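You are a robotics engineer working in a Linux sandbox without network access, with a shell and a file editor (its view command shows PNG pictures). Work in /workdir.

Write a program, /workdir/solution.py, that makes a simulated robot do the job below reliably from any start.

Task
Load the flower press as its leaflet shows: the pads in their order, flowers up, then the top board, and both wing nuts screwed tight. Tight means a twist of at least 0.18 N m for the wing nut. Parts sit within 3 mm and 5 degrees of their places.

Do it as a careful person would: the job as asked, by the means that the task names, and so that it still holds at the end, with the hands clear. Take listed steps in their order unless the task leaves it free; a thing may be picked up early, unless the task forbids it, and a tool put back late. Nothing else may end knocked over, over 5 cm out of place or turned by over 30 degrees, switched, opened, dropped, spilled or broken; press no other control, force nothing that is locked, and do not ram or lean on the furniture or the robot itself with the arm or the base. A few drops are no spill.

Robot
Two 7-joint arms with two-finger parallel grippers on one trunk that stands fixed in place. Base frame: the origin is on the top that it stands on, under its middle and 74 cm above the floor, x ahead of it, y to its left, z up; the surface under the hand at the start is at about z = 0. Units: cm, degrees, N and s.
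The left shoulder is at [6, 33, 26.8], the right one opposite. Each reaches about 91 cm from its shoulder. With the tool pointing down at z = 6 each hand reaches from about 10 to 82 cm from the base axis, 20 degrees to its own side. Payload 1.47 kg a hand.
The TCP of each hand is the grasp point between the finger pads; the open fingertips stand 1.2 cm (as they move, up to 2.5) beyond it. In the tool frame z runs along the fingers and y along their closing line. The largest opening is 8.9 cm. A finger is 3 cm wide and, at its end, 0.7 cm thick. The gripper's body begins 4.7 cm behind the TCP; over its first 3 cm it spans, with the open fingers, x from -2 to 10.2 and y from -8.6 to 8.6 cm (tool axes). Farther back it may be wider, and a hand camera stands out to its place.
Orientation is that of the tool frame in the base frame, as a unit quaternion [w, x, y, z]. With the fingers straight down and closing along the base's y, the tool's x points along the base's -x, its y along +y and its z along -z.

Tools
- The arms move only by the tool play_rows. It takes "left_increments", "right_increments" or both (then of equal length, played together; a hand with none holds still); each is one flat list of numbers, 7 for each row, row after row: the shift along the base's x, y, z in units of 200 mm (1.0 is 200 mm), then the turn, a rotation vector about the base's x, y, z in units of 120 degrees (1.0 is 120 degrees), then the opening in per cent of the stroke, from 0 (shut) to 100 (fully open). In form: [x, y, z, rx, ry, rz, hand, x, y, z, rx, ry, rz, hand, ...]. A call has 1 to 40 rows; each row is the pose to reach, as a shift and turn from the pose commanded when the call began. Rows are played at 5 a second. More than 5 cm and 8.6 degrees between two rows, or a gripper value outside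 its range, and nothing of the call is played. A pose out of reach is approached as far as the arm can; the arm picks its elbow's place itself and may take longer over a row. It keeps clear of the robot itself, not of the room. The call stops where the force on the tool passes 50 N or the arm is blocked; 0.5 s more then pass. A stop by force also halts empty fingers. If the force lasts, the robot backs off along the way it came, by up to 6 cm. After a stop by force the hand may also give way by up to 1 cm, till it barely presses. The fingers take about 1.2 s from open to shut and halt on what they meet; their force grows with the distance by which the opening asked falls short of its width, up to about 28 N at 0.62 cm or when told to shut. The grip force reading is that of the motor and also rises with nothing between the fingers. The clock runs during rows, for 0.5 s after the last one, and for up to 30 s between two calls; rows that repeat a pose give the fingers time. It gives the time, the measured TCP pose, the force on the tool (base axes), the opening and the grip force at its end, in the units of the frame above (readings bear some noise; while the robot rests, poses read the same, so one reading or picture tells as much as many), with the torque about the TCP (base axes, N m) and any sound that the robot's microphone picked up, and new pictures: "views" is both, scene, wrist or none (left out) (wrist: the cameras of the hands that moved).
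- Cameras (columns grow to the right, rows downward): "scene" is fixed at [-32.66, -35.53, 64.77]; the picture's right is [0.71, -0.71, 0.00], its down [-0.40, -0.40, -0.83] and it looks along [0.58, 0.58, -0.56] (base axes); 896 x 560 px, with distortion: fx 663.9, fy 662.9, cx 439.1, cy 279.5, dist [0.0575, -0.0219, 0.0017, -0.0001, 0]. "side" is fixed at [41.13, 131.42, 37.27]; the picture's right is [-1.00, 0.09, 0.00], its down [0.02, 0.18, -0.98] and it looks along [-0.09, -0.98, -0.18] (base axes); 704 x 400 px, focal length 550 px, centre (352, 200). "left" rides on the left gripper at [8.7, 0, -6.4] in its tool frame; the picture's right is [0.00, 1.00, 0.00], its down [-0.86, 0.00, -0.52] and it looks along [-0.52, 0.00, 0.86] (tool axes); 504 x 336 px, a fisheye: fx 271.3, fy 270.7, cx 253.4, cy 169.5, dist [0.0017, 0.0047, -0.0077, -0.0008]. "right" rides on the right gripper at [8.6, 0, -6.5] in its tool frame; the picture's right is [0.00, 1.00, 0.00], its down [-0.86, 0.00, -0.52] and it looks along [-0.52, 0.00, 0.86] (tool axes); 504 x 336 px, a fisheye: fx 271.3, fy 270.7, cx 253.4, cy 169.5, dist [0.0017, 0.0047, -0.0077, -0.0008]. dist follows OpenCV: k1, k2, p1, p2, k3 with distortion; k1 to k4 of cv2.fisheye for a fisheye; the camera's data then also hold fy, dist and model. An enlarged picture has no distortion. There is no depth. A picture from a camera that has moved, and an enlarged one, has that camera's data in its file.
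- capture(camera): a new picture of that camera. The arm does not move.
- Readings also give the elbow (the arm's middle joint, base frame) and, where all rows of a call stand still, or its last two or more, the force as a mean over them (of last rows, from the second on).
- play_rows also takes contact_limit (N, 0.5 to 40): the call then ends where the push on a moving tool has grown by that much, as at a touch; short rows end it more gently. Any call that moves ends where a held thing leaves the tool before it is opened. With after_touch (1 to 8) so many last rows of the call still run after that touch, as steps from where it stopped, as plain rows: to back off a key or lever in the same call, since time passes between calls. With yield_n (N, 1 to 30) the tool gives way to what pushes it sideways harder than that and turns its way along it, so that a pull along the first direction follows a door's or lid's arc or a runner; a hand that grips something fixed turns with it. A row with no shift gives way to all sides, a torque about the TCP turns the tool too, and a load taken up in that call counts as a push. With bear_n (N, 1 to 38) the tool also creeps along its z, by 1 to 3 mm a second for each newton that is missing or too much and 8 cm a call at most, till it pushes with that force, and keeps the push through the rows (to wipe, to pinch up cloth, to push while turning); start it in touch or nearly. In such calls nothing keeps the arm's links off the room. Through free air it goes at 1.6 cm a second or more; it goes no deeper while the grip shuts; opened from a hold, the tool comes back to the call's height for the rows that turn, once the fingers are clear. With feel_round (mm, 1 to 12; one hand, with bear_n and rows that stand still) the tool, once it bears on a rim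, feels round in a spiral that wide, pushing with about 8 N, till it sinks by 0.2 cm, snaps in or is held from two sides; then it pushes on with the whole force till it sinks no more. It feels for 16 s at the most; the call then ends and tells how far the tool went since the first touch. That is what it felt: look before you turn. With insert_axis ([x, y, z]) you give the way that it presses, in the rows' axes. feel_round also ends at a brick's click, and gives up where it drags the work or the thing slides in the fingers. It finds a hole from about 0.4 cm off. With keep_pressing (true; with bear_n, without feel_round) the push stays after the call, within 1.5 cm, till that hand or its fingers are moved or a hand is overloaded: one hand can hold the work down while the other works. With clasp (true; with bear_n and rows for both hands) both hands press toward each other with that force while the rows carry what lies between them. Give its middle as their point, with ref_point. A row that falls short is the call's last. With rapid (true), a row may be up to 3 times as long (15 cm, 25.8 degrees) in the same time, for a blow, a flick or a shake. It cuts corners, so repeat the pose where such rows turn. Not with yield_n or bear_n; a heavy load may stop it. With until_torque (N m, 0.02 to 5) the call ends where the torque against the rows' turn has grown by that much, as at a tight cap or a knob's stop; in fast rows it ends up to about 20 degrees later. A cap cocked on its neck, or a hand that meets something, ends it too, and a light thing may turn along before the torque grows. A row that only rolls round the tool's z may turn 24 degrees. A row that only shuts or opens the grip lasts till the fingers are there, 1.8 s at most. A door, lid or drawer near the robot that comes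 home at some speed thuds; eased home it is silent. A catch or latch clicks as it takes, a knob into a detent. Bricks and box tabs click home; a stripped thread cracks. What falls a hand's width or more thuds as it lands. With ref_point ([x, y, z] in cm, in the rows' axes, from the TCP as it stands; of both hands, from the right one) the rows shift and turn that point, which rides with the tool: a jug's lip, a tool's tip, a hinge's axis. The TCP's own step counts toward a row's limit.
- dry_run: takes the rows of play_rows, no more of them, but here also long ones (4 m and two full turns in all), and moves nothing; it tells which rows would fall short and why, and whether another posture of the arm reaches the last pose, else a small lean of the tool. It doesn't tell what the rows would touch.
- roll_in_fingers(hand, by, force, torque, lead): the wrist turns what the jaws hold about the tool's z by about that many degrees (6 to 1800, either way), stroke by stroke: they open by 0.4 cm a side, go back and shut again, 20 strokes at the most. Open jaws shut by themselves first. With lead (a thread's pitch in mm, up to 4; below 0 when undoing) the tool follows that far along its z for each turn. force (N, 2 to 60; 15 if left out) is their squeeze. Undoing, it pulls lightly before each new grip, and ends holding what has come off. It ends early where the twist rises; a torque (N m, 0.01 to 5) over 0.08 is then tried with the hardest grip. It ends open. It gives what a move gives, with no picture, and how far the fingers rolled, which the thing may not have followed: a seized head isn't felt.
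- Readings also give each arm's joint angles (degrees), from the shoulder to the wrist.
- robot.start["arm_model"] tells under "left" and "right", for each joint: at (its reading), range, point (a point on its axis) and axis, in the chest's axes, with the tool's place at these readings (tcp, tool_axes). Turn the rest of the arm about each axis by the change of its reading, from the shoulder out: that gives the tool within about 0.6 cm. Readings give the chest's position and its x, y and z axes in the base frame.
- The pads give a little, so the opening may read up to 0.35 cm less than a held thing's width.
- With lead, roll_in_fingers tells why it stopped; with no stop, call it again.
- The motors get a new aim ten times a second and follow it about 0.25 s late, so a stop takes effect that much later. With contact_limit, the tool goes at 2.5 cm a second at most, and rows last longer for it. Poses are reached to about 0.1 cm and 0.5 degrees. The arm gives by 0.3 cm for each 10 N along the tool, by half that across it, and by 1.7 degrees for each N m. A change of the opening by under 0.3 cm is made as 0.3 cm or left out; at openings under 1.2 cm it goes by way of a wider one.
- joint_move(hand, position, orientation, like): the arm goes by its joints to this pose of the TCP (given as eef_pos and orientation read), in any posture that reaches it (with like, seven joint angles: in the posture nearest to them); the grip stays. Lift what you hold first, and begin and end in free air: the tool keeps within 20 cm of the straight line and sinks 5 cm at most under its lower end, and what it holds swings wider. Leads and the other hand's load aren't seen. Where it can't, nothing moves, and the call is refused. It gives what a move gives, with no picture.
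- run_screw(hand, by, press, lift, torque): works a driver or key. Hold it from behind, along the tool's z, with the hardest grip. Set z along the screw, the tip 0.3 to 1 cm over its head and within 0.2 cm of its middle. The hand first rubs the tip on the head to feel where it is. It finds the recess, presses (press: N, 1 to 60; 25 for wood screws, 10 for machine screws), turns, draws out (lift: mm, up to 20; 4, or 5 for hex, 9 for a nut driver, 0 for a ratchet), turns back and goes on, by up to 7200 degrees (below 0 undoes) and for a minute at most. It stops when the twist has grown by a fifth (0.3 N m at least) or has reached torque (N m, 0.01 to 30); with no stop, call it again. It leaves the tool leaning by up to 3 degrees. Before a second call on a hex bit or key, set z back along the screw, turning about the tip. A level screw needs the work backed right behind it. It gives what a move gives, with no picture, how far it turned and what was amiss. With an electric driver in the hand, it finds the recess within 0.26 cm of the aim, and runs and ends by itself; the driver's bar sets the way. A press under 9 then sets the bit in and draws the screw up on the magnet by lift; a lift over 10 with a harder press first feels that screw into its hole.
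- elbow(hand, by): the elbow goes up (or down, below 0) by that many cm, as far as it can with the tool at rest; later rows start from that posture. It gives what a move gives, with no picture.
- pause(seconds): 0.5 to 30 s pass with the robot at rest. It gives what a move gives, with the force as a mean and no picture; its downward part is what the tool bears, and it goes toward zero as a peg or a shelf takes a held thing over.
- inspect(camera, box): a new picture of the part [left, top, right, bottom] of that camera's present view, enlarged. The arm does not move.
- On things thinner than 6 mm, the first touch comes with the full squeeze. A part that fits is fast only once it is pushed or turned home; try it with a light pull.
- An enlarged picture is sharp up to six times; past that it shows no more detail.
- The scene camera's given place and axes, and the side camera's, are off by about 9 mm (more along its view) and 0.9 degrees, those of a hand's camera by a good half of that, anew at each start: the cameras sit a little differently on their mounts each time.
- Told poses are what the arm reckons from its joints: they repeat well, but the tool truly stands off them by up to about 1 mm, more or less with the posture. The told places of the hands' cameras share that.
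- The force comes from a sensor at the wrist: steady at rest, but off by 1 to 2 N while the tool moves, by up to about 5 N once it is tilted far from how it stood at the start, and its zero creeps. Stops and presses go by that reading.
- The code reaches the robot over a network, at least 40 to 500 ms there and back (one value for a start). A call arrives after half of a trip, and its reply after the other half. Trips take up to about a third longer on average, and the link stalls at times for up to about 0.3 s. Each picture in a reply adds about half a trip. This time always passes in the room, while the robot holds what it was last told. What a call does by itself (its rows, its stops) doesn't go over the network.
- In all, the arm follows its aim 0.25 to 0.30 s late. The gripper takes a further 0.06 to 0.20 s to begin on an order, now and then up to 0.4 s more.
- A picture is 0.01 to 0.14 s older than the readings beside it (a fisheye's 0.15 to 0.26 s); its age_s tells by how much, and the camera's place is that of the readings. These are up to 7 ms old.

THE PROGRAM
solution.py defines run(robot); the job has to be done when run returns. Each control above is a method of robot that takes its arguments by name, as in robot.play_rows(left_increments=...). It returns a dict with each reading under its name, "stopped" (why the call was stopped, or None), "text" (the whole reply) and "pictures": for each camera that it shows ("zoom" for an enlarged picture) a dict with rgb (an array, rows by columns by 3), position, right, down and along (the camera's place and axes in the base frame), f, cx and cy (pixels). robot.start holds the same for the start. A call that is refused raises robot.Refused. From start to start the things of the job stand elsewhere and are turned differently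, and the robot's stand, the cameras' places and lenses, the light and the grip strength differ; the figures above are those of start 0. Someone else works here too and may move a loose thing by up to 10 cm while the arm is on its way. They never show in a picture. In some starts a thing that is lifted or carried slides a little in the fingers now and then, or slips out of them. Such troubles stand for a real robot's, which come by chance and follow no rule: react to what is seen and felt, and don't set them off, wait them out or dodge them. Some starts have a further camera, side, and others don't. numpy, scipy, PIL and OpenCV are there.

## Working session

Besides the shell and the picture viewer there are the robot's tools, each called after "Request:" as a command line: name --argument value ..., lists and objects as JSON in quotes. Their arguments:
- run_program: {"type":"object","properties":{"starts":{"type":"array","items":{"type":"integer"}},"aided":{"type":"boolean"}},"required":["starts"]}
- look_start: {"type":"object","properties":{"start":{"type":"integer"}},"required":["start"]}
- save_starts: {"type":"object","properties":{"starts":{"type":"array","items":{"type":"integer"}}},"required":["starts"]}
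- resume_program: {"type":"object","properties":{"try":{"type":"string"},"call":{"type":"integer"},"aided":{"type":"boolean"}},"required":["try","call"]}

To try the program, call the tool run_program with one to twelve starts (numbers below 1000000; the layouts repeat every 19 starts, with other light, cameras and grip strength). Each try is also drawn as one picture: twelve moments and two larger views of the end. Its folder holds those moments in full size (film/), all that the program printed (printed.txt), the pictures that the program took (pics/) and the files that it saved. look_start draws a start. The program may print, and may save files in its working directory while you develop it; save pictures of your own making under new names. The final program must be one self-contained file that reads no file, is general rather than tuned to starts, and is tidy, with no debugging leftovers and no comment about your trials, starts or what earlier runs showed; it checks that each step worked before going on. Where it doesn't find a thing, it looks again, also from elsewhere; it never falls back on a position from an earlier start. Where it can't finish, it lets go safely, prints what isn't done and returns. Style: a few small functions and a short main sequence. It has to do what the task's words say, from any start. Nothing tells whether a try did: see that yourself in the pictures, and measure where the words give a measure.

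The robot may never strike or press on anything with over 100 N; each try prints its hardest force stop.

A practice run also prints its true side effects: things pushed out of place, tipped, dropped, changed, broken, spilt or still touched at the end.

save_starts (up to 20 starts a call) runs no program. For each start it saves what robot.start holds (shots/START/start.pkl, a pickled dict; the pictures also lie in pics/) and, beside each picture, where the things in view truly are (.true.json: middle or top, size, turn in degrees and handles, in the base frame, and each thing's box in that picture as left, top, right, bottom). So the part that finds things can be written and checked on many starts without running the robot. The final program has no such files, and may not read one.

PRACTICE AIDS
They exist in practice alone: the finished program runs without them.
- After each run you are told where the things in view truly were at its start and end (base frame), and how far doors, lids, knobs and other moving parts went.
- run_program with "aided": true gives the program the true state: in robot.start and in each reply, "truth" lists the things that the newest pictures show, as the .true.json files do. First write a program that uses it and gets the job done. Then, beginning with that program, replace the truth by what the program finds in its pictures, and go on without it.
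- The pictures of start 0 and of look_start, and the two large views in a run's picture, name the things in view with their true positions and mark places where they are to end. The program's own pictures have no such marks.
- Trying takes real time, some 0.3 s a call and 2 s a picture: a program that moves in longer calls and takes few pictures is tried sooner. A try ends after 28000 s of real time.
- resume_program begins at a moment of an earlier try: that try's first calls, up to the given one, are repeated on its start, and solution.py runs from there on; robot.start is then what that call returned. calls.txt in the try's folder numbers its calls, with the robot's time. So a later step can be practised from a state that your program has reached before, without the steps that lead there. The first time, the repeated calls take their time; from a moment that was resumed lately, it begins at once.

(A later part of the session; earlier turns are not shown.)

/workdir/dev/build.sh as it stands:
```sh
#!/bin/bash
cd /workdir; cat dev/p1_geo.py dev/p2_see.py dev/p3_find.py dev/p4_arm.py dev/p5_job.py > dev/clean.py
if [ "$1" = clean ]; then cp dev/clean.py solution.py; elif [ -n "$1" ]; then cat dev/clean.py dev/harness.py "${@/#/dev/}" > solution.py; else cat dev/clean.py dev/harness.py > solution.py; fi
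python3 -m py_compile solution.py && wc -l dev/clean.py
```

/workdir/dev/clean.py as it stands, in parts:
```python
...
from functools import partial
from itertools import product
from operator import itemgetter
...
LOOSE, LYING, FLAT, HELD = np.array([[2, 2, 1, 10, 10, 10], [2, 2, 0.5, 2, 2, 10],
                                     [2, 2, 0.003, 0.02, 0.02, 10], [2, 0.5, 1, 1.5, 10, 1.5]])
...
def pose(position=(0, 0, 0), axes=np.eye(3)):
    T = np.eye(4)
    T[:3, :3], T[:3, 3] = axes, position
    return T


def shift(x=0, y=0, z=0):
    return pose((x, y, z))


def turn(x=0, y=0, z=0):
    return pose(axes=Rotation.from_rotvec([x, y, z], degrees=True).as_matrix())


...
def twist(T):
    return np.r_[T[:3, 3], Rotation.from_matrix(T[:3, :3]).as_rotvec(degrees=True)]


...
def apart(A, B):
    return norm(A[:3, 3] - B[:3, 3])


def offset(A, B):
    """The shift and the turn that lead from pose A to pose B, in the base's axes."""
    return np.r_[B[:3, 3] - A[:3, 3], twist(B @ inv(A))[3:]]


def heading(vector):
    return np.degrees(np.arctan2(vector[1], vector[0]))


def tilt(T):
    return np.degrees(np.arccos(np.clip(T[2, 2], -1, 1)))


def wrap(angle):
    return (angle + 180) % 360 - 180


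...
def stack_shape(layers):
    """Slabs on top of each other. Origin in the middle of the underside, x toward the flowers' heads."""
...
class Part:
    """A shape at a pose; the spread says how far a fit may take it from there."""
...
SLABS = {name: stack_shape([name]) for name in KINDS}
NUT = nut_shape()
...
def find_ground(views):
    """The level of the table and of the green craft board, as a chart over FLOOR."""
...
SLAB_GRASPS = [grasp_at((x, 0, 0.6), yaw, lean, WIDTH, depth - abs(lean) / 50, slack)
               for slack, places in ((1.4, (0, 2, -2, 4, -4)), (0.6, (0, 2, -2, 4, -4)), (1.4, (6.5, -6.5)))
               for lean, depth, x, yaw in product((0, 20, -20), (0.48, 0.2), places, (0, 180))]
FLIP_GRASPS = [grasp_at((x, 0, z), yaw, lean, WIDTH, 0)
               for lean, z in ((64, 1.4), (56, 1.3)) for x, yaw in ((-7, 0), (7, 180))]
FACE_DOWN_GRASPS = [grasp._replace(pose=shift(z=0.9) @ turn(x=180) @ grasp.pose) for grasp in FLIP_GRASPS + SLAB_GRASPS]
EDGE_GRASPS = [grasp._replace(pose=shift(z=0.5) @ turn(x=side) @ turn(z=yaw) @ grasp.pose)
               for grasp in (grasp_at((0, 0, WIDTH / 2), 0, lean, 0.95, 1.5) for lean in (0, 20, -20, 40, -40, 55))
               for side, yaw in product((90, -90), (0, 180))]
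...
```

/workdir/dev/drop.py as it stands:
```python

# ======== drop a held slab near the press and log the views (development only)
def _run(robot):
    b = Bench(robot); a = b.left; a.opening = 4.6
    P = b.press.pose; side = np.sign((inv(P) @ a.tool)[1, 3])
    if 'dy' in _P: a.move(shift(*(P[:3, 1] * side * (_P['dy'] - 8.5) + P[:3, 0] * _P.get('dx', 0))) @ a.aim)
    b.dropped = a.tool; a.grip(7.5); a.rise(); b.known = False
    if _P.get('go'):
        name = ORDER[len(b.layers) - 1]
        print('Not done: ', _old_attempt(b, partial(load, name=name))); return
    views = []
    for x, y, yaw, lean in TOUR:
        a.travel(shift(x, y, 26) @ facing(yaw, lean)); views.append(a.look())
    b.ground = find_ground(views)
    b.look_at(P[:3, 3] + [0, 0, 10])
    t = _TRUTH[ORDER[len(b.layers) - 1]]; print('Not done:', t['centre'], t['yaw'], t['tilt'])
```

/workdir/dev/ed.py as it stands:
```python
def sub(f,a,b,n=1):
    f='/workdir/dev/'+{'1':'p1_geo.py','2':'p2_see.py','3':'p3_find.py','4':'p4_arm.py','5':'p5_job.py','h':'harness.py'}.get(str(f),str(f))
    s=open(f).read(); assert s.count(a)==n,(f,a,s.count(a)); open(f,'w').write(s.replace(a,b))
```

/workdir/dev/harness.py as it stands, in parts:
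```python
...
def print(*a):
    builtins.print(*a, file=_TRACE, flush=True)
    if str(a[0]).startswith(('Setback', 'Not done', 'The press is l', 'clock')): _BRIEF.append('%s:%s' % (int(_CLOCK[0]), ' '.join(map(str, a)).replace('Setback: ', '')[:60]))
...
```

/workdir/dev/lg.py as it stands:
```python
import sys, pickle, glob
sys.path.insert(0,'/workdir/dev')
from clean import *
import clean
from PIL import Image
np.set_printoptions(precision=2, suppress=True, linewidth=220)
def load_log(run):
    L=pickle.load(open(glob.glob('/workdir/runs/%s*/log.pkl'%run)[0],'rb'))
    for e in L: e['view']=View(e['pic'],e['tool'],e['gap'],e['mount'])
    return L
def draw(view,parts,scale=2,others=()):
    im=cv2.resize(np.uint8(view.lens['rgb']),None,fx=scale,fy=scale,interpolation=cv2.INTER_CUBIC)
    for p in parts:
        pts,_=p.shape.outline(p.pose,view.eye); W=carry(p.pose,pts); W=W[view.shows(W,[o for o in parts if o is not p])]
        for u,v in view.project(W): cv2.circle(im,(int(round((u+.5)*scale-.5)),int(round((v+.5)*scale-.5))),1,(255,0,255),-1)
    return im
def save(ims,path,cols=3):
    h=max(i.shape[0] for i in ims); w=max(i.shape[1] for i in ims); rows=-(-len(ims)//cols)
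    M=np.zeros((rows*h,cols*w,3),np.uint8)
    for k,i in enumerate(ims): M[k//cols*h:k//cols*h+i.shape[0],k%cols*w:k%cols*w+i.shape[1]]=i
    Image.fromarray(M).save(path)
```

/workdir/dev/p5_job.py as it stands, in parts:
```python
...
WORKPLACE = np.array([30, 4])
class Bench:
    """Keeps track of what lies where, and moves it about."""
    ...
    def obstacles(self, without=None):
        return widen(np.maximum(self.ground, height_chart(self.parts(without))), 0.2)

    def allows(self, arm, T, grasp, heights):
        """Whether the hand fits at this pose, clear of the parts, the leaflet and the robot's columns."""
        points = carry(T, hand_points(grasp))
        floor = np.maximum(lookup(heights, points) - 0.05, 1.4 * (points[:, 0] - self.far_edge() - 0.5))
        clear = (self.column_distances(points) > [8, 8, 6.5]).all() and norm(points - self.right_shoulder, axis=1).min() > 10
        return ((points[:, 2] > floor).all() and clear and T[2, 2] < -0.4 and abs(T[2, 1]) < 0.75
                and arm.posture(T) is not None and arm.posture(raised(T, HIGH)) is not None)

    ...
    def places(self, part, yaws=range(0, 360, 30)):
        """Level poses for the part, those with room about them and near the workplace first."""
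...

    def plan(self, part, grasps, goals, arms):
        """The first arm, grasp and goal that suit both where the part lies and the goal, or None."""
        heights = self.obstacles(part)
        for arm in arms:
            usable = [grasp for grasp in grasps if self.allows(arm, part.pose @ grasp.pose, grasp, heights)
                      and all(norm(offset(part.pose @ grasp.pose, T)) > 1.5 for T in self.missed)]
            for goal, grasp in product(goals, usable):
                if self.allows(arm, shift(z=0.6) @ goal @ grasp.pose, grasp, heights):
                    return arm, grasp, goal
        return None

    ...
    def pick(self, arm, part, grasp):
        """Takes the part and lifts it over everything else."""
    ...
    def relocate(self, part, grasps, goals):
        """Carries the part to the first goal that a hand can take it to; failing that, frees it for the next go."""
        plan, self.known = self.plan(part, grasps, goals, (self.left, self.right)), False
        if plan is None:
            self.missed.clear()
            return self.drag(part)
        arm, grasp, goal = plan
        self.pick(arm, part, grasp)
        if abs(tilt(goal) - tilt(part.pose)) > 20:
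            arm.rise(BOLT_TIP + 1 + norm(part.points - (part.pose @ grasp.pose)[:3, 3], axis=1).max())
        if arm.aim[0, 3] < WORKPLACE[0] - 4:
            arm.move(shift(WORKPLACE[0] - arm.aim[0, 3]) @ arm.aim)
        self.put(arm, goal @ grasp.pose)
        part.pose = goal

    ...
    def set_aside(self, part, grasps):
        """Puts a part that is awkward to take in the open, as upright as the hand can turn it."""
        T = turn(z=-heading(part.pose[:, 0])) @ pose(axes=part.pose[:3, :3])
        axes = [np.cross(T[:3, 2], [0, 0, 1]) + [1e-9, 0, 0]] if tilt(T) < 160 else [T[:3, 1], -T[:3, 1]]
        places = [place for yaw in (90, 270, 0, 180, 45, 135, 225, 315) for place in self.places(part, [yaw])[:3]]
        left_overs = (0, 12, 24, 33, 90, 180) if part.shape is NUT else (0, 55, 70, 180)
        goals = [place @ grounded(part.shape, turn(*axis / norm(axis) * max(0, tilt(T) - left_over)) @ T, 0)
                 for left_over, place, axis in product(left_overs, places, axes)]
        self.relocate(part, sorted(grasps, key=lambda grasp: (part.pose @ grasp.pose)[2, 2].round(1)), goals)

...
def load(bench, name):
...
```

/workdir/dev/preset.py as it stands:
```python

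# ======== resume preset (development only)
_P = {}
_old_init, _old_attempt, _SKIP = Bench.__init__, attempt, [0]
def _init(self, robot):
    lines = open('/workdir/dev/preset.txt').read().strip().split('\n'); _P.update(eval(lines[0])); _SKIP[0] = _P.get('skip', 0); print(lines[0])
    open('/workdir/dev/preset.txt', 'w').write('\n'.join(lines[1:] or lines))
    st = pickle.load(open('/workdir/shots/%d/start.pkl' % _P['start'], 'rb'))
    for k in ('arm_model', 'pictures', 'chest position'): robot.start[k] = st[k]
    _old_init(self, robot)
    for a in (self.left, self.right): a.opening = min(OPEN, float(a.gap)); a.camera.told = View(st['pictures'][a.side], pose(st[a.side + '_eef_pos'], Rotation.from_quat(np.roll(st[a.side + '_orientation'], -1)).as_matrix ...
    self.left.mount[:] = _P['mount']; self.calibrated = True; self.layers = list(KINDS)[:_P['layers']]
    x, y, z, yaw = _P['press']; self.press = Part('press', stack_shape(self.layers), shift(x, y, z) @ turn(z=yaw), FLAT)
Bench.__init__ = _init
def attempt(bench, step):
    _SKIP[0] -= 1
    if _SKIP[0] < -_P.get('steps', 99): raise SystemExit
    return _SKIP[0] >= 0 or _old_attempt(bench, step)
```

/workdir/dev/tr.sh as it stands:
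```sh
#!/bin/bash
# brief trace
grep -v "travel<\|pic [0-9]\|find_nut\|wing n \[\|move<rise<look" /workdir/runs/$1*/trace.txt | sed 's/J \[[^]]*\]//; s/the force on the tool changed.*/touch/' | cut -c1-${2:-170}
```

```bash
cd /workdir/dev; ./tr.sh 036_start57 170 | grep -v "rise\|grip<\|appraise_press\|^      press\|survey \[" | head -75
```

```text
{'start':57,'layers':5,'press':(28.0,-23.1,0,-61),'dy':3.5,'mount':[-0.5007,0.1883,-0.5082,-0.0043,0.2348,-0.0444],'go':1}
   . 286.5 l move<<module> [ 31.2  -21.45  11.61] yaw -61 lean 0 F [ 0.2 -0.1 -0.8] Mz 0.01 gap 5.61   
333.7 find_tumbled [22.9s] top bo [ 35.63 -19.01   0.67] y116 t180 err [ 0.13 -0.01  0.07] y0.5 t180
      top bo [ 35.63 -19.01   0.67] y116 t180 err [ 0.13 -0.01  0.07] y0.5 t180
370.9 plan [0.2s] top board none
370.9 plan [1.5s] top board left grasp [  8.94   0.    -1.45  -0.   116.     0.  ] w5.6 goal [34.    7.    8.18] y-90 t55
381.0 look_again [0.2s] top bo [ 35.76 -19.07   0.6 ] y117 t180 F err [ 0.26 -0.07  0.  ] y0.6 t180
   . 386.3 l feel<approach<pick<relocate [30.56 -8.65  3.94] yaw -63 lean 64 F [ 0.2 -0.2  0.2] Mz 0.01 gap 6.97   
   . 388.2 l feel<pick<relocate<set_aside [ 31.82 -11.07   2.63] yaw -63 lean 64 F [ 0.2  0.  -0.1] Mz -0.01 gap 6.97   
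   . 391.3 l move<pick<relocate<set_aside [ 31.75 -11.01  11.95] yaw -63 lean 64 F [ 0.3 -0.4 -0.9] Mz 0.00 gap 5.61   
Setback: the left arm finds no way
   . 404.6 l feel<put<let_go [ 31.73 -11.07   2.63] yaw -63 lean 65 F [-0.5  1.6  3. ] Mz -0.03 gap 5.61  row 40 (left hand): touch
446.2 find_tumbled [23.9s] top bo [ 35.66 -18.98   0.71] y116 t180 err [0.06 0.02 0.11] y0.4 t180
      top bo [ 35.66 -18.98   0.71] y116 t180 err [0.06 0.02 0.11] y0.4 t180
483.5 plan [0.1s] top board none
483.5 plan [1.8s] top board left grasp [  8.94   0.    -1.45  -0.   116.     0.  ] w5.6 goal [34.   7.   8.2] y-90 t55
493.5 look_again [0.2s] top bo [ 35.81 -19.05   0.6 ] y116 t180 F err [ 0.21 -0.05  0.  ] y0.4 t180
   . 499.6 l feel<approach<pick<relocate [30.66 -8.6   3.99] yaw -63 lean 64 F [0.2 0.1 0.1] Mz -0.03 gap 7.01   
   . 501.5 l feel<pick<relocate<set_aside [ 31.87 -11.03   2.62] yaw -63 lean 64 F [0.3 0.  0. ] Mz -0.02 gap 7.01   
   . 504.5 l move<pick<relocate<set_aside [ 31.77 -10.98  11.98] yaw -63 lean 64 F [0.5 0.2 0. ] Mz -0.06 gap 4.59  row 4 (left hand): the held thing left the tool; the c
Setback: stopped in row 4 (left hand): the held thing left the tool; the commanded pose is now the measured one
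543.8 find_tumbled [22.9s] top bo [ 35.48 -18.01   0.71] y116 t180 err [ 0.08 -0.01  0.11] y0.3 t180
      top bo [ 35.48 -18.01   0.71] y116 t180 err [ 0.08 -0.01  0.11] y0.3 t180
581.5 plan [0.2s] top board none
581.5 plan [2.6s] top board left grasp [  8.94   0.    -1.45  -0.   116.     0.  ] w5.6 goal [34.   7.   8.2] y-90 t55
593.5 look_again [0.2s] top bo [ 35.6  -18.06   0.6 ] y117 t180 F err [ 0.2  -0.06  0.  ] y0.5 t180
   . 598.8 l feel<approach<pick<relocate [30.42 -7.65  3.91] yaw -64 lean 64 F [0.3 0.1 0.4] Mz -0.03 gap 7.01   
   . 600.7 l feel<pick<relocate<set_aside [ 31.58 -10.06   2.62] yaw -64 lean 64 F [0.5 0.1 0.6] Mz -0.07 gap 7.01   
   . 603.7 l move<pick<relocate<set_aside [ 31.58 -10.01  11.86] yaw -63 lean 64 F [ 0.3  0.1 -0.7] Mz -0.04 gap 5.61   
Setback: the left arm finds no way
   . 617.3 l feel<put<let_go [ 31.61 -10.12   2.59] yaw -63 lean 65 F [0.1 0.3 0.6] Mz -0.01 gap 5.61  row 40 (left hand): touch
664.2 find_tumbled [24.1s] top bo [ 35.53 -18.05   0.71] y116 t180 err [0.13 0.05 0.11] y0.0 t180
      top bo [ 35.53 -18.05   0.71] y116 t180 err [0.13 0.05 0.11] y0.0 t180
703.1 plan [0.2s] top board none
703.1 plan [2.9s] top board left grasp [  8.94   0.    -1.45  -0.   116.     0.  ] w5.6 goal [34.    7.    8.18] y-90 t55
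715.9 look_again [0.2s] top bo [ 35.67 -18.11   0.6 ] y116 t180 F err [ 0.27 -0.01  0.  ] y0.2 t180
   . 721.2 l feel<approach<pick<relocate [30.53 -7.7   3.96] yaw -64 lean 64 F [ 0.5 -0.1  0.8] Mz -0.05 gap 7.01   
   . 723.1 l feel<pick<relocate<set_aside [ 31.75 -10.1    2.61] yaw -64 lean 64 F [0.4 0.  0.8] Mz -0.05 gap 7.01   
   . 726.3 l move<pick<relocate<set_aside [ 31.72 -10.05  11.93] yaw -64 lean 64 F [ 0.6  0.1 -0.5] Mz -0.08 gap 5.61   
Setback: the left arm finds no way
   . 739.7 l feel<put<let_go [ 31.76 -10.16   2.59] yaw -64 lean 64 F [0.3 0.1 0.9] Mz -0.06 gap 5.61  row 40 (left hand): touch
785.4 find_tumbled [20.7s] top bo [ 35.64 -18.14   0.68] y116 t180 err [0.14 0.06 0.08] y-0.1 t180
      top bo [ 35.64 -18.14   0.68] y116 t180 err [0.14 0.06 0.08] y-0.1 t180
819.8 plan [0.2s] top board none
819.8 plan [3.0s] top board left grasp [  8.94   0.    -1.45  -0.   116.     0.  ] w5.6 goal [34.   7.   8.2] y-90 t55
831.9 look_again [0.2s] top bo [ 35.76 -18.21   0.6 ] y116 t180 F err [ 0.26 -0.01  0.  ] y-0.2 t180
   . 837.2 l feel<approach<pick<relocate [30.68 -7.72  3.91] yaw -64 lean 64 F [ 0.8 -0.2  0.7] Mz -0.08 gap 7.01   
   . 839.1 l feel<pick<relocate<set_aside [ 31.82 -10.23   2.63] yaw -64 lean 64 F [0.7 0.1 0.7] Mz -0.09 gap 7.01   
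   . 842.1 l move<pick<relocate<set_aside [ 31.77 -10.08  11.86] yaw -64 lean 64 F [0.8 0.  0. ] Mz -0.10 gap 5.61   
Setback: the left arm finds no way
   . 855.6 l feel<put<let_go [ 31.84 -10.2    2.64] yaw -64 lean 64 F [0.3 0.4 0.9] Mz -0.07 gap 5.61  row 40 (left hand): touch
901.3 find_tumbled [23.6s] top bo [ 35.66 -18.24   0.64] y115 t180 err [ 0.06 -0.04  0.04] y0.4 t180
      top bo [ 35.66 -18.24   0.64] y115 t180 err [ 0.06 -0.04  0.04] y0.4 t180
936.8 plan [0.2s] top board none
936.8 plan [2.8s] top board left grasp [  8.94   0.    -1.45  -0.   116.     0.  ] w5.6 goal [34.    7.    8.21] y-89 t55
948.7 look_again [0.2s] top bo [ 35.77 -18.28   0.6 ] y115 t180 F err [ 0.17 -0.08  0.  ] y0.4 t180
   . 954.0 l feel<approach<pick<relocate [30.8  -7.83  3.96] yaw -65 lean 64 F [ 0.4 -0.2  0.7] Mz -0.03 gap 7.01   
   . 956.2 l feel<pick<relocate<set_aside [ 31.94 -10.24   2.66] yaw -65 lean 64 F [ 0.5 -0.2  0.7] Mz -0.04 gap 7.01   
   . 959.3 l move<pick<relocate<set_aside [ 31.91 -10.18  11.88] yaw -65 lean 64 F [ 0.4  0.2 -0.4] Mz -0.06 gap 5.61   
Setback: the left arm finds no way
   . 972.6 l feel<put<let_go [ 31.95 -10.2    2.66] yaw -65 lean 64 F [0.3 0.2 0.9] Mz -0.05 gap 5.61  row 40 (left hand): touch
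1014.4 find_tumbled [20.9s] top bo [ 35.73 -18.21   0.69] y115 t180 err [ 0.13 -0.01  0.09] y0.3 t180
      top bo [ 35.73 -18.21   0.69] y115 t180 err [ 0.13 -0.01  0.09] y0.3 t180
1048.8 plan [0.1s] top board none
1048.8 plan [2.8s] top board left grasp [  8.94   0.    -1.45  -0.   116.     0.  ] w5.6 goal [34.    7.    8.22] y-89 t55
1060.9 look_again [0.2s] top bo [ 35.86 -18.26   0.6 ] y115 t180 F err [ 0.26 -0.06  0.  ] y0.4 t180
   . 1066.2 l feel<approach<pick<relocate [30.89 -7.69  3.93] yaw -65 lean 64 F [0.4 0.  0.7] Mz -0.03 gap 7.01   
   . 1068.1 l feel<pick<relocate<set_aside [ 32.02 -10.2    2.62] yaw -65 lean 64 F [0.4 0.5 0.7] Mz -0.07 gap 7.01   
   . 1071.2 l move<pick<relocate<set_aside [ 31.95 -10.07  11.85] yaw -65 lean 64 F [ 0.6  0.6 -0.2] Mz -0.09 gap 5.61   
Setback: the left arm finds no way
   . 1084.5 l feel<put<let_go [ 32.07 -10.24   2.61] yaw -65 lean 64 F [0.5 0.1 0.8] Mz -0.05 gap 5.61  row 40 (left hand): touch
1115.5 find_tumbled [19.0s] top bo [ 35.83 -18.26   0.69] y115 t180 err [0.13 0.04 0.09] y0.2 t180
      top bo [ 35.83 -18.26   0.69] y115 t180 err [0.13 0.04 0.09] y0.2 t180
1143.9 plan [0.2s] top board none
1143.9 plan [2.9s] top board left grasp [  8.94   0.    -1.45  -0.   116.     0.  ] w5.6 goal [34.    7.    8.21] y-89 t55
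```

```bash
cd /workdir/dev && ./tr.sh 039_start57 170 | grep -v "rise\|grip<\|appraise_press\|^      \(press\|cornf\|dog\|plain\|top\)\|survey \[" | head -110
```

```text
{'start':57,'layers':1,'press':(27.96,-23.05,0,-61),'dy':1.5,'mount':[-0.5007,0.1883,-0.5082,-0.0043,0.2348,-0.0444],'go':1}
   . 148.1 l move<<module> [ 29.29 -22.26  11.59] yaw -61 lean 0 F [0.3 0.4 0.3] Mz 0.01 gap 5.61   
      butter [ 32.3  -20.23   1.47] y120 t161 err [0.1  0.07 0.17] y-0.0 t162
202.2 plan [0.2s] buttercup pad none
202.2 plan [2.2s] buttercup pad left grasp [  0.    -0.    -1.38 180.     0.     0.  ] w5.6 goal [30.    8.    2.58] y0 t161
212.7 look_again [0.1s] butter [ 32.37 -20.3    1.31] y120 t162 err [0.17 0.   0.01] y-0.2 t162
   . 217.1 l feel<approach<pick<relocate [ 33.62 -19.56   5.9 ] yaw 120 lean 18 F [0.2 0.3 0.3] Mz 0.01 gap 6.97   
   . 219.0 l feel<pick<relocate<set_aside [ 32.85 -20.04   3.08] yaw 120 lean 18 F [-0.1  0.   0.5] Mz 0.01 gap 6.97   
   . 222.2 l move<pick<relocate<set_aside [ 32.91 -20.    12.33] yaw 120 lean 18 F [-0.2  0.  -0.3] Mz 0.01 gap 5.61   
   . 229.6 l feel<put<relocate<set_aside [30.01  7.53  3.97] yaw 0 lean 19 F [0.  0.  1.8] Mz 0.00 gap 5.61  row 19 (left hand): touch
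232.7 load [3.4s] ==> False {'name': 'buttercup pad'}
      butter [30.13  8.41  1.26] y0 t180 err [ 0.13  0.01 -0.04] y0.1 t180
268.8 plan [0.2s] buttercup pad none
268.8 plan [3.9s] buttercup pad left grasp [  0.    -0.    -1.38 180.     0.     0.  ] w5.6 goal [32.    8.    1.72] y0 t180
281.7 look_again [0.2s] butter [30.12  8.37  1.25] y0 t180 F err [ 0.12 -0.03 -0.05] y0.1 t180
   . 286.0 l feel<approach<pick<relocate [30.15  8.38  6.11] yaw 0 lean 0 F [0.2 0.  0.5] Mz 0.01 gap 7.04   
   . 288.1 l feel<pick<relocate<set_aside [30.08  8.4   3.06] yaw 0 lean 0 F [0.3 0.  0.4] Mz 0.01 gap 7.04   
   . 291.1 l move<pick<relocate<set_aside [30.09  8.42 11.65] yaw 0 lean 0 F [ 0.2  0.  -0.1] Mz 0.01 gap 5.61   
   . 296.6 l feel<put<relocate<set_aside [32.    8.07  3.07] yaw 0 lean 0 F [-0.6  1.1  3.1] Mz 0.07 gap 5.61  row 19 (left hand): touch
299.6 load [5.2s] ==> False {'name': 'buttercup pad'}
      butter [32.04  8.03  1.29] y0 t180 err [ 0.04 -0.07 -0.01] y0.1 t180
342.5 plan [0.2s] buttercup pad none
342.5 plan [3.4s] buttercup pad left grasp [  0.    -0.    -1.38 180.     0.     0.  ] w5.6 goal [30.    8.    1.71] y0 t180
355.8 look_again [0.2s] butter [32.01  8.    1.25] y0 t180 F err [ 0.01 -0.1  -0.05] y0.0 t180
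   . 360.0 l feel<approach<pick<relocate [32.02  8.04  6.  ] yaw 0 lean 0 F [0.3 0.1 0.3] Mz 0.01 gap 7.04   
   . 361.9 l feel<pick<relocate<set_aside [32.02  8.01  3.07] yaw 0 lean 0 F [0.2 0.1 0.3] Mz 0.01 gap 7.04   
   . 365.0 l move<pick<relocate<set_aside [31.99  8.07 11.61] yaw 0 lean 0 F [ 0.3  0.1 -0.1] Mz 0.01 gap 5.61   
   . 370.4 l feel<put<relocate<set_aside [30.    8.02  3.06] yaw 0 lean 0 F [-0.1  0.3  1.3] Mz 0.06 gap 5.61  row 19 (left hand): touch
373.7 load [4.6s] ==> False {'name': 'buttercup pad'}
      butter [30.01  8.    1.27] y-0 t180 err [ 0.11 -0.   -0.03] y-0.2 t180
420.4 plan [0.2s] buttercup pad none
420.4 plan [3.5s] buttercup pad left grasp [  0.    -0.    -1.38 180.     0.     0.  ] w5.6 goal [32.    8.    1.71] y0 t180
430.1 look_again [0.2s] butter [29.98  7.98  1.25] y-0 t180 F err [ 0.08 -0.02 -0.05] y-0.2 t180
   . 434.5 l feel<approach<pick<relocate [29.91  8.    6.02] yaw -0 lean 0 F [0.3 0.1 0.1] Mz 0.01 gap 6.97   
   . 436.4 l feel<pick<relocate<set_aside [29.93  7.89  3.1 ] yaw -0 lean 0 F [ 0.1 -0.1  0.1] Mz 0.01 gap 6.97   
   . 440.2 l move<pick<relocate<set_aside [30.02  7.95 11.52] yaw -0 lean 0 F [ 0.2  0.  -0.2] Mz 0.01 gap 5.61   
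   . 445.7 l feel<put<relocate<set_aside [31.99  8.04  3.09] yaw 0 lean 0 F [-0.5  0.6  2. ] Mz -0.01 gap 5.61  row 19 (left hand): touch
449.1 load [4.7s] ==> False {'name': 'buttercup pad'}
      butter [32.08  8.01  1.28] y-0 t180 err [ 0.08  0.01 -0.02] y-0.1 t180
491.2 plan [0.2s] buttercup pad none
491.2 plan [3.9s] buttercup pad left grasp [  0.    -0.    -1.38 180.     0.     0.  ] w5.6 goal [30.    8.    1.72] y0 t180
504.2 look_again [0.2s] butter [32.08  7.97  1.25] y-0 t180 F err [ 0.08 -0.03 -0.05] y-0.1 t180
   . 508.5 l feel<approach<pick<relocate [32.06  7.97  6.04] yaw -0 lean 0 F [0.5 0.1 0.4] Mz 0.01 gap 7.04   
   . 510.4 l feel<pick<relocate<set_aside [32.03  7.97  3.04] yaw -0 lean 0 F [ 0.4 -0.1  0.3] Mz 0.00 gap 7.04   
   . 513.4 l move<pick<relocate<set_aside [32.07  7.94 11.62] yaw -0 lean 0 F [ 0.8 -0.4 -0.2] Mz 0.00 gap 5.61   
   . 518.9 l feel<put<relocate<set_aside [30.02  8.03  3.06] yaw -0 lean 0 F [0.1 0.1 1.9] Mz -0.01 gap 5.61  row 19 (left hand): touch
521.9 load [5.2s] ==> False {'name': 'buttercup pad'}
      butter [30.05  8.01  1.26] y0 t180 err [ 0.05  0.01 -0.04] y0.0 t180
563.8 plan [0.2s] buttercup pad none
563.8 plan [3.8s] buttercup pad left grasp [  0.    -0.    -1.38 180.     0.     0.  ] w5.6 goal [30.    8.    1.73] y-0 t180
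574.0 look_again [0.2s] butter [30.03  7.97  1.25] y0 t180 F err [ 0.03 -0.03 -0.05] y0.1 t180
   . 578.3 l feel<approach<pick<relocate [30.    7.91  6.12] yaw 0 lean 0 F [0.3 0.1 0.4] Mz 0.00 gap 7.04   
   . 580.4 l feel<pick<relocate<set_aside [29.98  7.94  3.12] yaw 0 lean 0 F [0.5 0.2 0.6] Mz 0.00 gap 7.04   
   . 583.7 l move<pick<relocate<set_aside [30.    7.92 11.54] yaw 0 lean 0 F [0.4 0.1 0.1] Mz 0.00 gap 5.61   
   . 589.8 l feel<put<relocate<set_aside [29.98  8.04  3.43] yaw 0 lean 0 F [0.  0.2 1.8] Mz 0.01 gap 5.61  row 18 (left hand): touch
592.9 load [5.1s] ==> False {'name': 'buttercup pad'}
      butter [30.1   8.02  1.27] y0 t180 err [ 0.1   0.02 -0.03] y0.1 t180
641.2 plan [0.2s] buttercup pad none
641.2 plan [3.5s] buttercup pad left grasp [  0.    -0.    -1.38 180.     0.     0.  ] w5.6 goal [30.    8.    1.73] y-0 t180
651.9 look_again [0.2s] butter [30.06  8.    1.25] y0 t180 F err [ 0.06 -0.   -0.05] y0.1 t180
   . 656.2 l feel<approach<pick<relocate [30.08  8.01  6.06] yaw 0 lean 0 F [ 0.7 -0.1  0.6] Mz 0.00 gap 6.97   
   . 658.1 l feel<pick<relocate<set_aside [30.02  8.01  3.01] yaw 0 lean 0 F [0.6 0.3 0.7] Mz 0.00 gap 6.97   
   . 661.1 l move<pick<relocate<set_aside [30.05  8.   11.64] yaw 0 lean 0 F [0.5 0.2 0.2] Mz 0.01 gap 5.61   
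   . 666.5 l feel<put<relocate<set_aside [30.04  8.02  3.03] yaw 0 lean 0 F [0.6 0.4 1.7] Mz 0.01 gap 5.61  row 19 (left hand): touch
669.6 load [4.7s] ==> False {'name': 'buttercup pad'}
      butter [30.03  8.    1.27] y0 t180 err [ 0.03  0.   -0.03] y0.0 t180
711.6 plan [0.2s] buttercup pad none
711.6 plan [3.6s] buttercup pad left grasp [  0.    -0.    -1.38 180.     0.     0.  ] w5.6 goal [30.    8.    1.71] y-0 t180
725.7 look_again [0.2s] butter [30.03  7.98  1.25] y-0 t180 F err [ 0.03 -0.02 -0.05] y-0.0 t180
   . 730.0 l feel<approach<pick<relocate [30.03  8.01  6.1 ] yaw 0 lean 0 F [0.8 0.  0.5] Mz 0.01 gap 7.04   
   . 731.9 l feel<pick<relocate<set_aside [30.06  8.    3.04] yaw 0 lean 0 F [0.6 0.  0.5] Mz 0.01 gap 7.04   
   . 734.9 l move<pick<relocate<set_aside [30.04  8.   11.59] yaw 0 lean 0 F [ 0.7 -0.1  0.4] Mz 0.00 gap 4.56  row 4 (left hand): the held thing left the tool; the comma
Setback: stopped in row 4 (left hand): the held thing left the tool; the commanded pose is now the measured one
      butter [30.01  7.99  1.27] y-1 t180 err [ 0.11 -0.01 -0.03] y0.4 t180
785.9 plan [0.2s] buttercup pad none
785.9 plan [3.6s] buttercup pad left grasp [  0.    -0.    -1.38 180.     0.     0.  ] w5.6 goal [32.    8.    1.72] y0 t180
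795.8 look_again [0.2s] butter [30.01  7.96  1.25] y-1 t180 F err [ 0.11 -0.04 -0.05] y0.4 t180
   . 800.1 l feel<approach<pick<relocate [30.    7.97  6.09] yaw -1 lean 0 F [0.7 0.1 0.3] Mz 0.00 gap 7.04   
   . 802.0 l feel<pick<relocate<set_aside [30.03  7.96  3.1 ] yaw -1 lean 0 F [ 0.7 -0.1  0.8] Mz 0.00 gap 7.04   
   . 805.0 l move<pick<relocate<set_aside [30.    7.97 11.59] yaw -1 lean 0 F [ 0.7 -0.1  0.3] Mz 0.00 gap 5.61   
   . 810.5 l feel<put<relocate<set_aside [32.01  8.01  3.06] yaw 0 lean 0 F [-0.1  0.4  2.3] Mz -0.02 gap 5.61  row 19 (left hand): touch
813.5 load [4.9s] ==> False {'name': 'buttercup pad'}
      butter [32.03  8.    1.29] y-0 t180 err [ 0.13 -0.   -0.01] y-0.3 t180
860.6 plan [0.2s] buttercup pad none
860.6 plan [2.9s] buttercup pad left grasp [  0.    -0.    -1.38 180.     0.     0.  ] w5.6 goal [32.    8.    1.73] y-0 t180
872.2 look_again [0.1s] butter [31.99  7.97  1.25] y-0 t180 F err [ 0.09 -0.03 -0.05] y-0.3 t180
   . 876.4 l feel<approach<pick<relocate [32.    7.97  6.07] yaw -0 lean 0 F [ 0.7 -0.3  0.8] Mz 0.00 gap 7.04   
   . 878.3 l feel<pick<relocate<set_aside [32.02  7.95  3.  ] yaw -0 lean 0 F [ 0.6 -0.3  0.5] Mz 0.01 gap 7.04   
   . 881.2 l move<pick<relocate<set_aside [31.97  8.01 11.54] yaw -0 lean 0 F [ 0.6 -0.2  0.3] Mz 0.00 gap 5.61   
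   . 886.6 l feel<put<relocate<set_aside [31.96  8.01  3.1 ] yaw -0 lean 0 F [0.2 0.  2.8] Mz -0.03 gap 5.61  row 19 (left hand): touch
889.8 load [4.0s] ==> False {'name': 'buttercup pad'}
      butter [31.99  7.99  1.28] y-0 t180 err [ 0.09 -0.01 -0.02] y-0.3 t180
929.5 plan [0.2s] buttercup pad none
929.5 plan [3.7s] buttercup pad left grasp [  0.    -0.    -1.38 180.     0.     0.  ] w5.6 goal [30.    8.    1.71] y-0 t180
942.0 look_again [0.2s] butter [31.99  7.96  1.25] y-0 t180 F err [ 0.09 -0.04 -0.05] y-0.3 t180
   . 946.3 l feel<approach<pick<relocate [31.99  7.95  6.07] yaw -0 lean 0 F [0.5 0.  0.8] Mz 0.01 gap 7.04   
   . 948.2 l feel<pick<relocate<set_aside [32.    7.95  3.08] yaw -0 lean 0 F [ 0.9 -0.2  0.9] Mz 0.01 gap 7.04   
   . 951.3 l move<pick<relocate<set_aside [31.95  8.01 11.55] yaw -0 lean 0 F [ 0.8 -0.1  0.3] Mz 0.00 gap 5.61   
   . 956.7 l feel<put<relocate<set_aside [29.93  8.01  3.  ] yaw 0 lean 0 F [ 0.5 -0.3  1.1] Mz -0.01 gap 5.61  row 19 (left hand): touch
959.8 load [5.0s] ==> False {'name': 'buttercup pad'}
      butter [29.96  7.99  1.26] y0 t180 err [ 0.06 -0.01 -0.04] y0.2 t180
1001.8 plan [0.1s] buttercup pad none
1001.8 plan [2.9s] buttercup pad left grasp [  0.    -0.    -1.38 180.     0.     0.  ] w5.6 goal [30.   8.   1.7] y0 t180
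1011.7 look_again [0.2s] butter [29.95  7.95  1.25] y0 t180 F err [ 0.05 -0.05 -0.05] y0.2 t180
   . 1016.0 l feel<approach<pick<relocate [29.98  7.95  6.03] yaw -0 lean 0 F [0.4 0.1 0.8] Mz 0.01 gap 7.04   
   . 1017.9 l feel<pick<relocate<set_aside [29.96  7.98  3.03] yaw -0 lean 0 F [0.6 0.1 0.6] Mz 0.01 gap 7.04   
   . 1020.9 l move<pick<relocate<set_aside [29.91  8.02 11.62] yaw 0 lean 0 F [ 0.7 -0.1  0.5] Mz 0.01 gap 4.56  row 4 (left hand): the held thing left the tool; the comm
Setback: stopped in row 4 (left hand): the held thing left the tool; the commanded pose is now the measured one
Not done:  False
clock 1024.4 cpu 182
```

```bash
cd /workdir/dev && for r in 035 037 038; do ./tr.sh ${r}_start57 170 | grep -v "rise\|grip<\|appraise_press\|^      \(press\|cornf\|dog\|plain\)\|survey \[\|feel<\|move<"; done
```

```text
{'start':57,'layers':5,'press':(28.0,-23.1,0,-61),'dy':0.8,'mount':[-0.5007,0.1883,-0.5082,-0.0043,0.2348,-0.0444],'go':1}
      top bo [ 33.8  -21.03   0.69] y-60 t1 err [0.1  0.07 0.09] y-0.2 t0
342.4 plan [0.2s] top board none
342.4 plan [0.6s] top board none
342.4 plan [0.1s] top board left grasp [ 0.01  0.07  3.62 -1.11  0.78 60.19] w0.0 goal [ 33.81 -17.03   0.09] y-60 t1
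350.6 look_again [0.2s] top bo [ 33.77 -21.11   0.6 ] y-60 t0 F err [ 0.07 -0.01  0.  ] y-0.4 t0
   . 359.9 l drag<relocate<set_aside<load [ 33.9  -17.01   3.69] yaw -0 lean 0 F [ 0.2 -1.3  2.6] Mz -0.01 gap 0.00   
363.0 load [1.8s] ==> False {'name': 'top board'}
      top bo [ 33.95 -16.24   0.68] y-58 t1 err [ 0.05 -0.04  0.08] y-0.3 t0
408.5 plan [0.4s] top board left grasp [ 2.    0.    2.28 -0.    0.    0.  ] w5.6 goal [ 27.97 -23.21   5.2 ] y-61 t0
416.6 look_again [0.2s] top bo [ 33.93 -16.2    0.6 ] y-58 t0 F err [0.03 0.   0.  ] y-0.4 t0
434.3 thread_slab [0.4s] True grip [ 1.99 -0.02  2.26 -0.01 -0.15  0.13] press press [ 27.87 -23.11   4.  ] y-61 t0 F err [-0.03 -0.01  0.  ] y0.1 t0
439.1 load [1.3s] ==> True {'name': 'top board'}
Not done:  True
clock 439.1 cpu 26
{'start':57,'layers':5,'press':(28.0,-23.1,0,-61),'dy':2.0,'mount':[-0.5007,0.1883,-0.5082,-0.0043,0.2348,-0.0444],'go':1}
337.8 find_tumbled [23.7s] top bo [ 36.8  -18.66   0.7 ] y131 t180 err [ 7.    3.54 -9.2 ] y12.0 t1
      top bo [ 36.8  -18.66   0.7 ] y131 t180 err [ 7.    3.54 -9.2 ] y12.0 t1
376.0 plan [0.2s] top board none
376.0 plan [8.2s] top board left grasp [  -0.     -0.     -1.38    0.   -180.     -0.  ] w5.6 goal [34.  7.  2.] y90 t180
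391.6 look_again [0.2s] top bo [ 36.77 -18.66   0.6 ] y131 t180 F err [ 6.97  3.54 -9.3 ] y11.9 t1
410.7 load [9.3s] ==> False {'name': 'top board'}
448.1 find_tumbled [16.2s] top bo [33.99  6.98  1.44] y90 t180 err [ 0.09 -0.02  0.04] y0.1 t180
      top bo [33.99  6.98  1.44] y90 t180 err [ 0.09 -0.02  0.04] y0.1 t180
474.6 plan [0.2s] top board none
474.6 plan [6.1s] top board left grasp [ -8.94  -0.    -1.45 152.65  -0.   -95.39] w5.6 goal [34.    7.    8.19] y-90 t55
492.9 look_again [0.2s] top bo [33.96  7.03  1.4 ] y90 t180 F err [0.06 0.03 0.  ] y0.2 t180
Setback: stopped in row 1 (left hand): the held thing left the tool; the commanded pose is now the measured one
551.0 find_tumbled [16.1s] top bo [33.92  7.09  1.44] y91 t180 err [ 0.12 -0.01  0.04] y-0.2 t180
      top bo [33.92  7.09  1.44] y91 t180 err [ 0.12 -0.01  0.04] y-0.2 t180
583.8 plan [0.1s] top board none
583.8 plan [6.3s] top board left grasp [ -8.94  -0.    -1.45 152.65  -0.   -95.39] w5.6 goal [34.    7.    8.17] y-90 t55
599.6 look_again [0.2s] top bo [33.89  7.15  1.4 ] y91 t180 F err [0.09 0.05 0.  ] y-0.1 t180
624.4 load [7.3s] ==> False {'name': 'top board'}
      top bo [34.1  11.33  1.43] y90 t0 err [ 0.1  -0.07  0.03] y-0.4 t0
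668.3 plan [0.7s] top board left grasp [ 0.    0.    2.28 -0.    0.    0.  ] w5.6 goal [ 28.01 -23.21   5.2 ] y-61 t0
679.1 look_again [0.2s] top bo [34.2 11.3  1.4] y90 t0 F err [ 0.2 -0.1  0. ] y-0.5 t0
698.5 thread_slab [0.1s] True grip [-0.06  0.    2.54  0.01 -0.35  0.1 ] press press [ 27.86 -23.17   4.  ] y-61 t0 F err [-0.04 -0.07  0.  ] y-0.0 t0
703.4 load [1.8s] ==> True {'name': 'top board'}
Not done:  True
clock 703.4 cpu 141
{'start':57,'layers':1,'press':(27.96,-23.05,0,-61),'dy':5,'mount':[-0.5007,0.1883,-0.5082,-0.0043,0.2348,-0.0444],'go':1}
      top bo [38.38 -7.68  1.26] y-84 t4 err [ 0.08 -0.08  0.06] y0.2 t4
      butter [ 32.54 -20.35   1.41] y-61 t18 err [ 0.04 -0.05  0.11] y0.1 t18
201.5 plan [0.7s] buttercup pad left grasp [ 0.    0.    2.28 -0.    0.    0.  ] w5.6 goal [ 28.02 -23.05   1.6 ] y-60 t0
209.0 look_again [0.1s] butter [ 32.53 -20.35   1.36] y-61 t18 err [ 0.03 -0.05  0.06] y0.1 t18
229.4 thread_slab [0.2s] True grip [ 0.01 -0.03  2.36  0.38 -0.39  0.11] press press [ 27.97 -23.04   4.  ] y-61 t0 F err [ 0.07  0.06 -0.  ] y-0.3 t0
235.4 load [1.3s] ==> True {'name': 'buttercup pad'}
Not done:  True
clock 235.4 cpu 14
```

```bash
cd /workdir/dev && cat > e12.py <<'E'
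from ed import sub
sub(4,'''               for lean, z in ((64, 1.4), (56, 1.3)) for x, yaw in ((-7, 0), (7, 180))]''','''               for lean, z in ((64, 1.4), (56, 1.3), (46, 1.15)) for x, yaw in ((-7, 0), (7, 180))]''')
sub(5,'''    def plan(self, part, grasps, goals, arms):''','''    def turning_places(self, slab):
        """A few places where the hands get at a slab's end steeply enough to turn it over."""
        heights, ways = self.obstacles(slab), list(product((self.left, self.right), FLIP_GRASPS))
        fitting = (T for T in self.places(slab, range(0, 360, 15))
                   if sum(self.allows(arm, T @ grasp.pose, grasp, heights) for arm, grasp in ways) > 1)
        return list(islice(fitting, 6))

    def plan(self, part, grasps, goals, arms):''')
sub(1,'from itertools import product','from itertools import islice, product')
sub(5,'''all(norm(offset(part.pose @ grasp.pose, T)) > 1.5 for T in self.missed)]''','''all(differ(part.pose @ grasp.pose, T) for T in self.missed)]''')
sub(1,'''def heading(vector):''','''def differ(A, B):
    return apart(A, B) > 1.2 or norm(offset(A, B)[3:]) > 4


def heading(vector):''')
sub(5,'''        arm, grasp, goal = plan
        self.pick(arm, part, grasp)
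        if abs''','''        arm, grasp, goal = plan
        self.pick(arm, part, grasp)
        self.missed.append(part.pose @ grasp.pose)
        if abs''')
sub(5,'''        left_overs = (0, 12, 24, 33, 90, 180) if part.shape is NUT else (0, 55, 70, 180)
''','''        left_overs = (0, 12, 24, 33, 90, 180) if part.shape is NUT else (0, 55, 70, 180)
        if part.shape is not NUT and tilt(T) > 90:
            places[:0] = self.turning_places(part)
''')
E
python3 e12.py && ./build.sh preset.py drop.py && cat > t65.py <<'E'
from lg import *
import pickle,time
class R:
    start=pickle.load(open('/workdir/shots/57/start.pkl','rb'))
b=Bench(R)
L=load_log('039_start57'); views=[e['view'] for e in L[:5]]; b.ground=find_ground(views)
b.press=Part('press',stack_shape(b.layers),shift(27.96,-23.05)@turn(z=-61),FLAT)
def S(n,x,y,z,yaw): return Part(n,SLABS[n],shift(x,y,z)@turn(z=yaw))
rest={n:S(n,*p) for n,p in (('cornflower pad',(33.7,35.4,.8,0)),('dog rose pad',(33.7,17.4,.8,0)),('plain pad',(33.7,26.4,.8,0)),('top board',(38.3,-7.7,.6,-84)))}
b.nuts=[Part('wing nut',NUT,shift(14.6,-11.6)),Part('wing nut',NUT,shift(22.1,-3.1,.8))]
def show(self,part,grasps,goals):
    p=self.plan(part,grasps,goals,(self.left,self.right))
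    print('  %.1fs'%(time.time()-t), p and (p[0].side, p[1].width, twist(p[1].pose), p[2][:3,3], round(heading(p[2][:,0])), round(tilt(p[2]))))
    self.goal=p and p[2]
Bench.relocate=show
name='buttercup pad'
for T in (shift(30,8,1.7)@turn(x=180),shift(32.3,-20.23,1.9)@turn(z=120)@turn(x=-161)):
  for k in range(3):
    s=Part(name,SLABS[name],T); b.slabs={name:s,**rest}; t=time.time()
    b.set_aside(s,SLAB_GRASPS + FACE_DOWN_GRASPS + EDGE_GRASPS); T=b.goal
    if T is None or tilt(T)<90: break
  print()
print([(T[:2,3],round(heading(T[:,0]))) for T in b.turning_places(s)], len(b.places(s,range(0,360,15))))
E
python3 t65.py
```

```text
1257 dev/clean.py
  5.1s ('left', 5.6, array([ 0.  , -0.  , -1.38, -0.  ,  0.  ,  0.  ]), array([30. ,  8. ,  1.7]), 0, 180)
  5.1s ('left', 5.6, array([ 0.  , -0.  , -1.38, -0.  ,  0.  ,  0.  ]), array([32. ,  8. ,  1.7]), 0, 180)
  4.9s ('left', 5.6, array([ 0.  , -0.  , -1.38, -0.  ,  0.  ,  0.  ]), array([30. ,  8. ,  1.7]), 0, 180)

  2.8s ('left', 5.6, array([   8.55,    0.  ,   -1.75,   70.33,    0.  , -165.69]), array([30.  ,  8.  ,  9.83]), 49, 75)

[] 4
```

```bash
cd /workdir/dev && cat > e13.py <<'E'
from ed import sub
sub(5,'''.max(0) + (1 if part is self.press else 2.4)''','''.max(0) + [1, 1 if part is self.press else 2.4]''')
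sub(5,'''            if np.ptp(under) == 0 and clearance > 1:
                effort = norm(WORKPLACE - [x, y]) / 8 + abs(wrap(yaw - heading(part.pose[:, 0]))) / 300
''','''            footing = under if part is self.press else under[2:-2, 2:-2]
            if footing.min() == under.max() and clearance > 0.6:
                effort = norm(WORKPLACE - [x, y]) / 8 + abs(wrap(yaw - heading(part.pose[:, 0]))) / 300 + 5 * np.ptp(under)
''')
E
python3 e13.py && ./build.sh preset.py drop.py && python3 t65.py; python3 t64.py | head -18
```

```text
1258 dev/clean.py
  8.0s ('left', 5.6, array([ 0.  , -0.  , -1.38, -0.  ,  0.  ,  0.  ]), array([24. ,  6. ,  1.7]), 15, 180)
  6.3s ('left', 5.6, array([   8.55,    0.  ,   -1.75,   70.33,    0.  , -165.69]), array([24.  ,  6.  ,  9.26]), 15, 70)

  3.2s ('left', 5.6, array([   8.55,    0.  ,   -1.75,   70.33,    0.  , -165.69]), array([24.  ,  6.  ,  9.83]), 64, 75)

[(array([24.,  6.]), -165), (array([24.,  6.]), 15)] 20Traceback (most recent call last):
  File "/workdir/dev/t64.py", line 22, in <module>
    s=Part(name,SLABS[name],T); b.slabs={name:s}; print(round(tilt(T)),s.middle, b.press_is_covered())
                                                                                 ^^^^^^^^^^^^^^^^^^
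AttributeError: 'Bench' object has no attribute 'press_is_covered'
```

```bash
cd /workdir/dev && sed -i 's/, b.press_is_covered())/)/' t64.py && python3 t64.py | head -18; M="'mount':[-0.5007,0.1883,-0.5082,-0.0043,0.2348,-0.0444],'go':1"; cat > preset.txt <<E
{'start':57,'layers':1,'press':(27.96,-23.05,0,-61),$M}
{'start':57,'layers':5,'press':(28.0,-23.1,0,-61),$M}
E
sed -n 82,86p ../runs/039_start57/calls.txt; sed -n 166,170p ../runs/036_start57/calls.txt
```

```text
58 [ 32.03 -23.65   7.9 ]
  0.6s ('right', 0.95, array([   0.34,   -3.74,    0.5 ,   20.53, -116.4 , -116.4 ]), array([34.  ,  7.  ,  3.09]), 90, 55)
58 [ 32.03 -25.65   7.9 ]
  0.4s ('left', 0.95, array([  -0.  ,    3.8 ,    0.5 ,    0.  ,  127.28, -127.28]), array([34.  ,  7.  ,  3.09]), 90, 55)
40 [ 32.03 -23.65   7.9 ]
  0.7s ('left', 5.6, array([  0.  ,   0.  ,   2.28, 180.  ,   0.  ,   0.  ]), array([34. ,  7. ,  0.8]), 90, 0)
122 [ 32.03 -23.65   7.9 ]
  0.4s ('left', 0.95, array([  0. ,  -3.8,   0.5, -90. ,  -0. ,  -0. ]), array([32.  ,  8.  ,  3.09]), 45, 55)
90 [ 32.03 -18.     2.8 ]
  0.3s ('left', 0.95, array([  0. ,  -3.8,   0.5, -90. ,  -0. ,  -0. ]), array([34.  ,  7.  ,  3.09]), 90, 55)
75 [ 32.03 -20.3    2.8 ]
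  0.4s None
105 [ 32.03 -20.3    2.8 ]
  0.4s None
90 [ 32.03 -10.3    2.8 ]
  0.4s ('left', 0.95, array([  -0.  ,    3.8 ,    0.5 ,    0.  ,  127.28, -127.28]), array([34.  ,  7.  ,  3.09]), 90, 55)
180 [ 32.03 -10.3    0.6 ]
  10.8s ('left', 5.6, array([ 0.  , -0.  , -1.38, -0.  ,  0.  ,  0.  ]), array([32.,  8.,  2.]), 60, 180)
82 148.1 s play_rows
83 150.2 s play_rows
84 151.1 s play_rows
85 152.2 s joint_move
86 153.9 s joint_move
166 286.5 s play_rows
167 288.0 s play_rows
168 289.1 s play_rows
169 290.1 s joint_move
170 292.0 s joint_move
```

Request:
resume_program --try "039_start57" --call 84 --aided true

```text
start 57: the program ran to its end; ended at 433 s after 149 calls; force stops 1, the hardest at 111 N; side effects: none; picture: runs/040_start57/film.png
truly, at the start (base frame, cm): press base middle [18.3, 18.9, 4.8], turned -90.0 degrees; buttercup pad middle [33.7, 8.4, 1.3], turned 0.0 degrees; cornflower pad middle [33.7, 35.4, 1.3], turned 0.0 degrees; dog rose pad middle [33.7, 17.4, 1.3], turned 0.0 degrees; plain pad middle [33.7, 26.4, 1.3], turned 0.0 degrees; top board middle [38.3, -7.7, 1.2], turned -84.0 degrees; wing nut middle [14.6, -11.6, 1.1], turned -155.0 degrees; wing nut middle [22.1, -3.1, 1.9], turned 19.0 degrees; leaflet middle [55.4, 17.9, 13.3], turned -90.0 degrees; craft board middle [28.8, 17.8, 0.4], turned -90.0 degrees; welcome sign middle [61.7, -21.4, 2.5], turned -90.0 degrees
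truly, at the end (base frame, cm): press base middle [38.9, -31.3, 4.0], turned -80.0 degrees; buttercup pad middle [39.0, -31.3, 2.1], turned -80.0 degrees; cornflower pad middle [33.7, 35.4, 1.3], turned 0.0 degrees; dog rose pad middle [33.7, 17.4, 1.3], turned 0.0 degrees; plain pad middle [33.7, 26.4, 1.3], turned 0.0 degrees; top board middle [38.3, -7.7, 1.2], turned -84.0 degrees; wing nut middle [14.6, -11.6, 1.1], turned -155.0 degrees; wing nut middle [23.2, -5.9, 0.8], turned 35.0 degrees; welcome sign middle [61.7, -21.4, 2.5], turned -90.0 degrees; ironing basket middle [52.8, -52.6, 4.5], turned 0.0 degrees
234:stopped in row 19 (left hand): the force on the tool passed  | 335:stopped in row 17 (left hand): the held thing left the tool; | 432:Not done:  True | 432:clock 432.9 cpu 45
```

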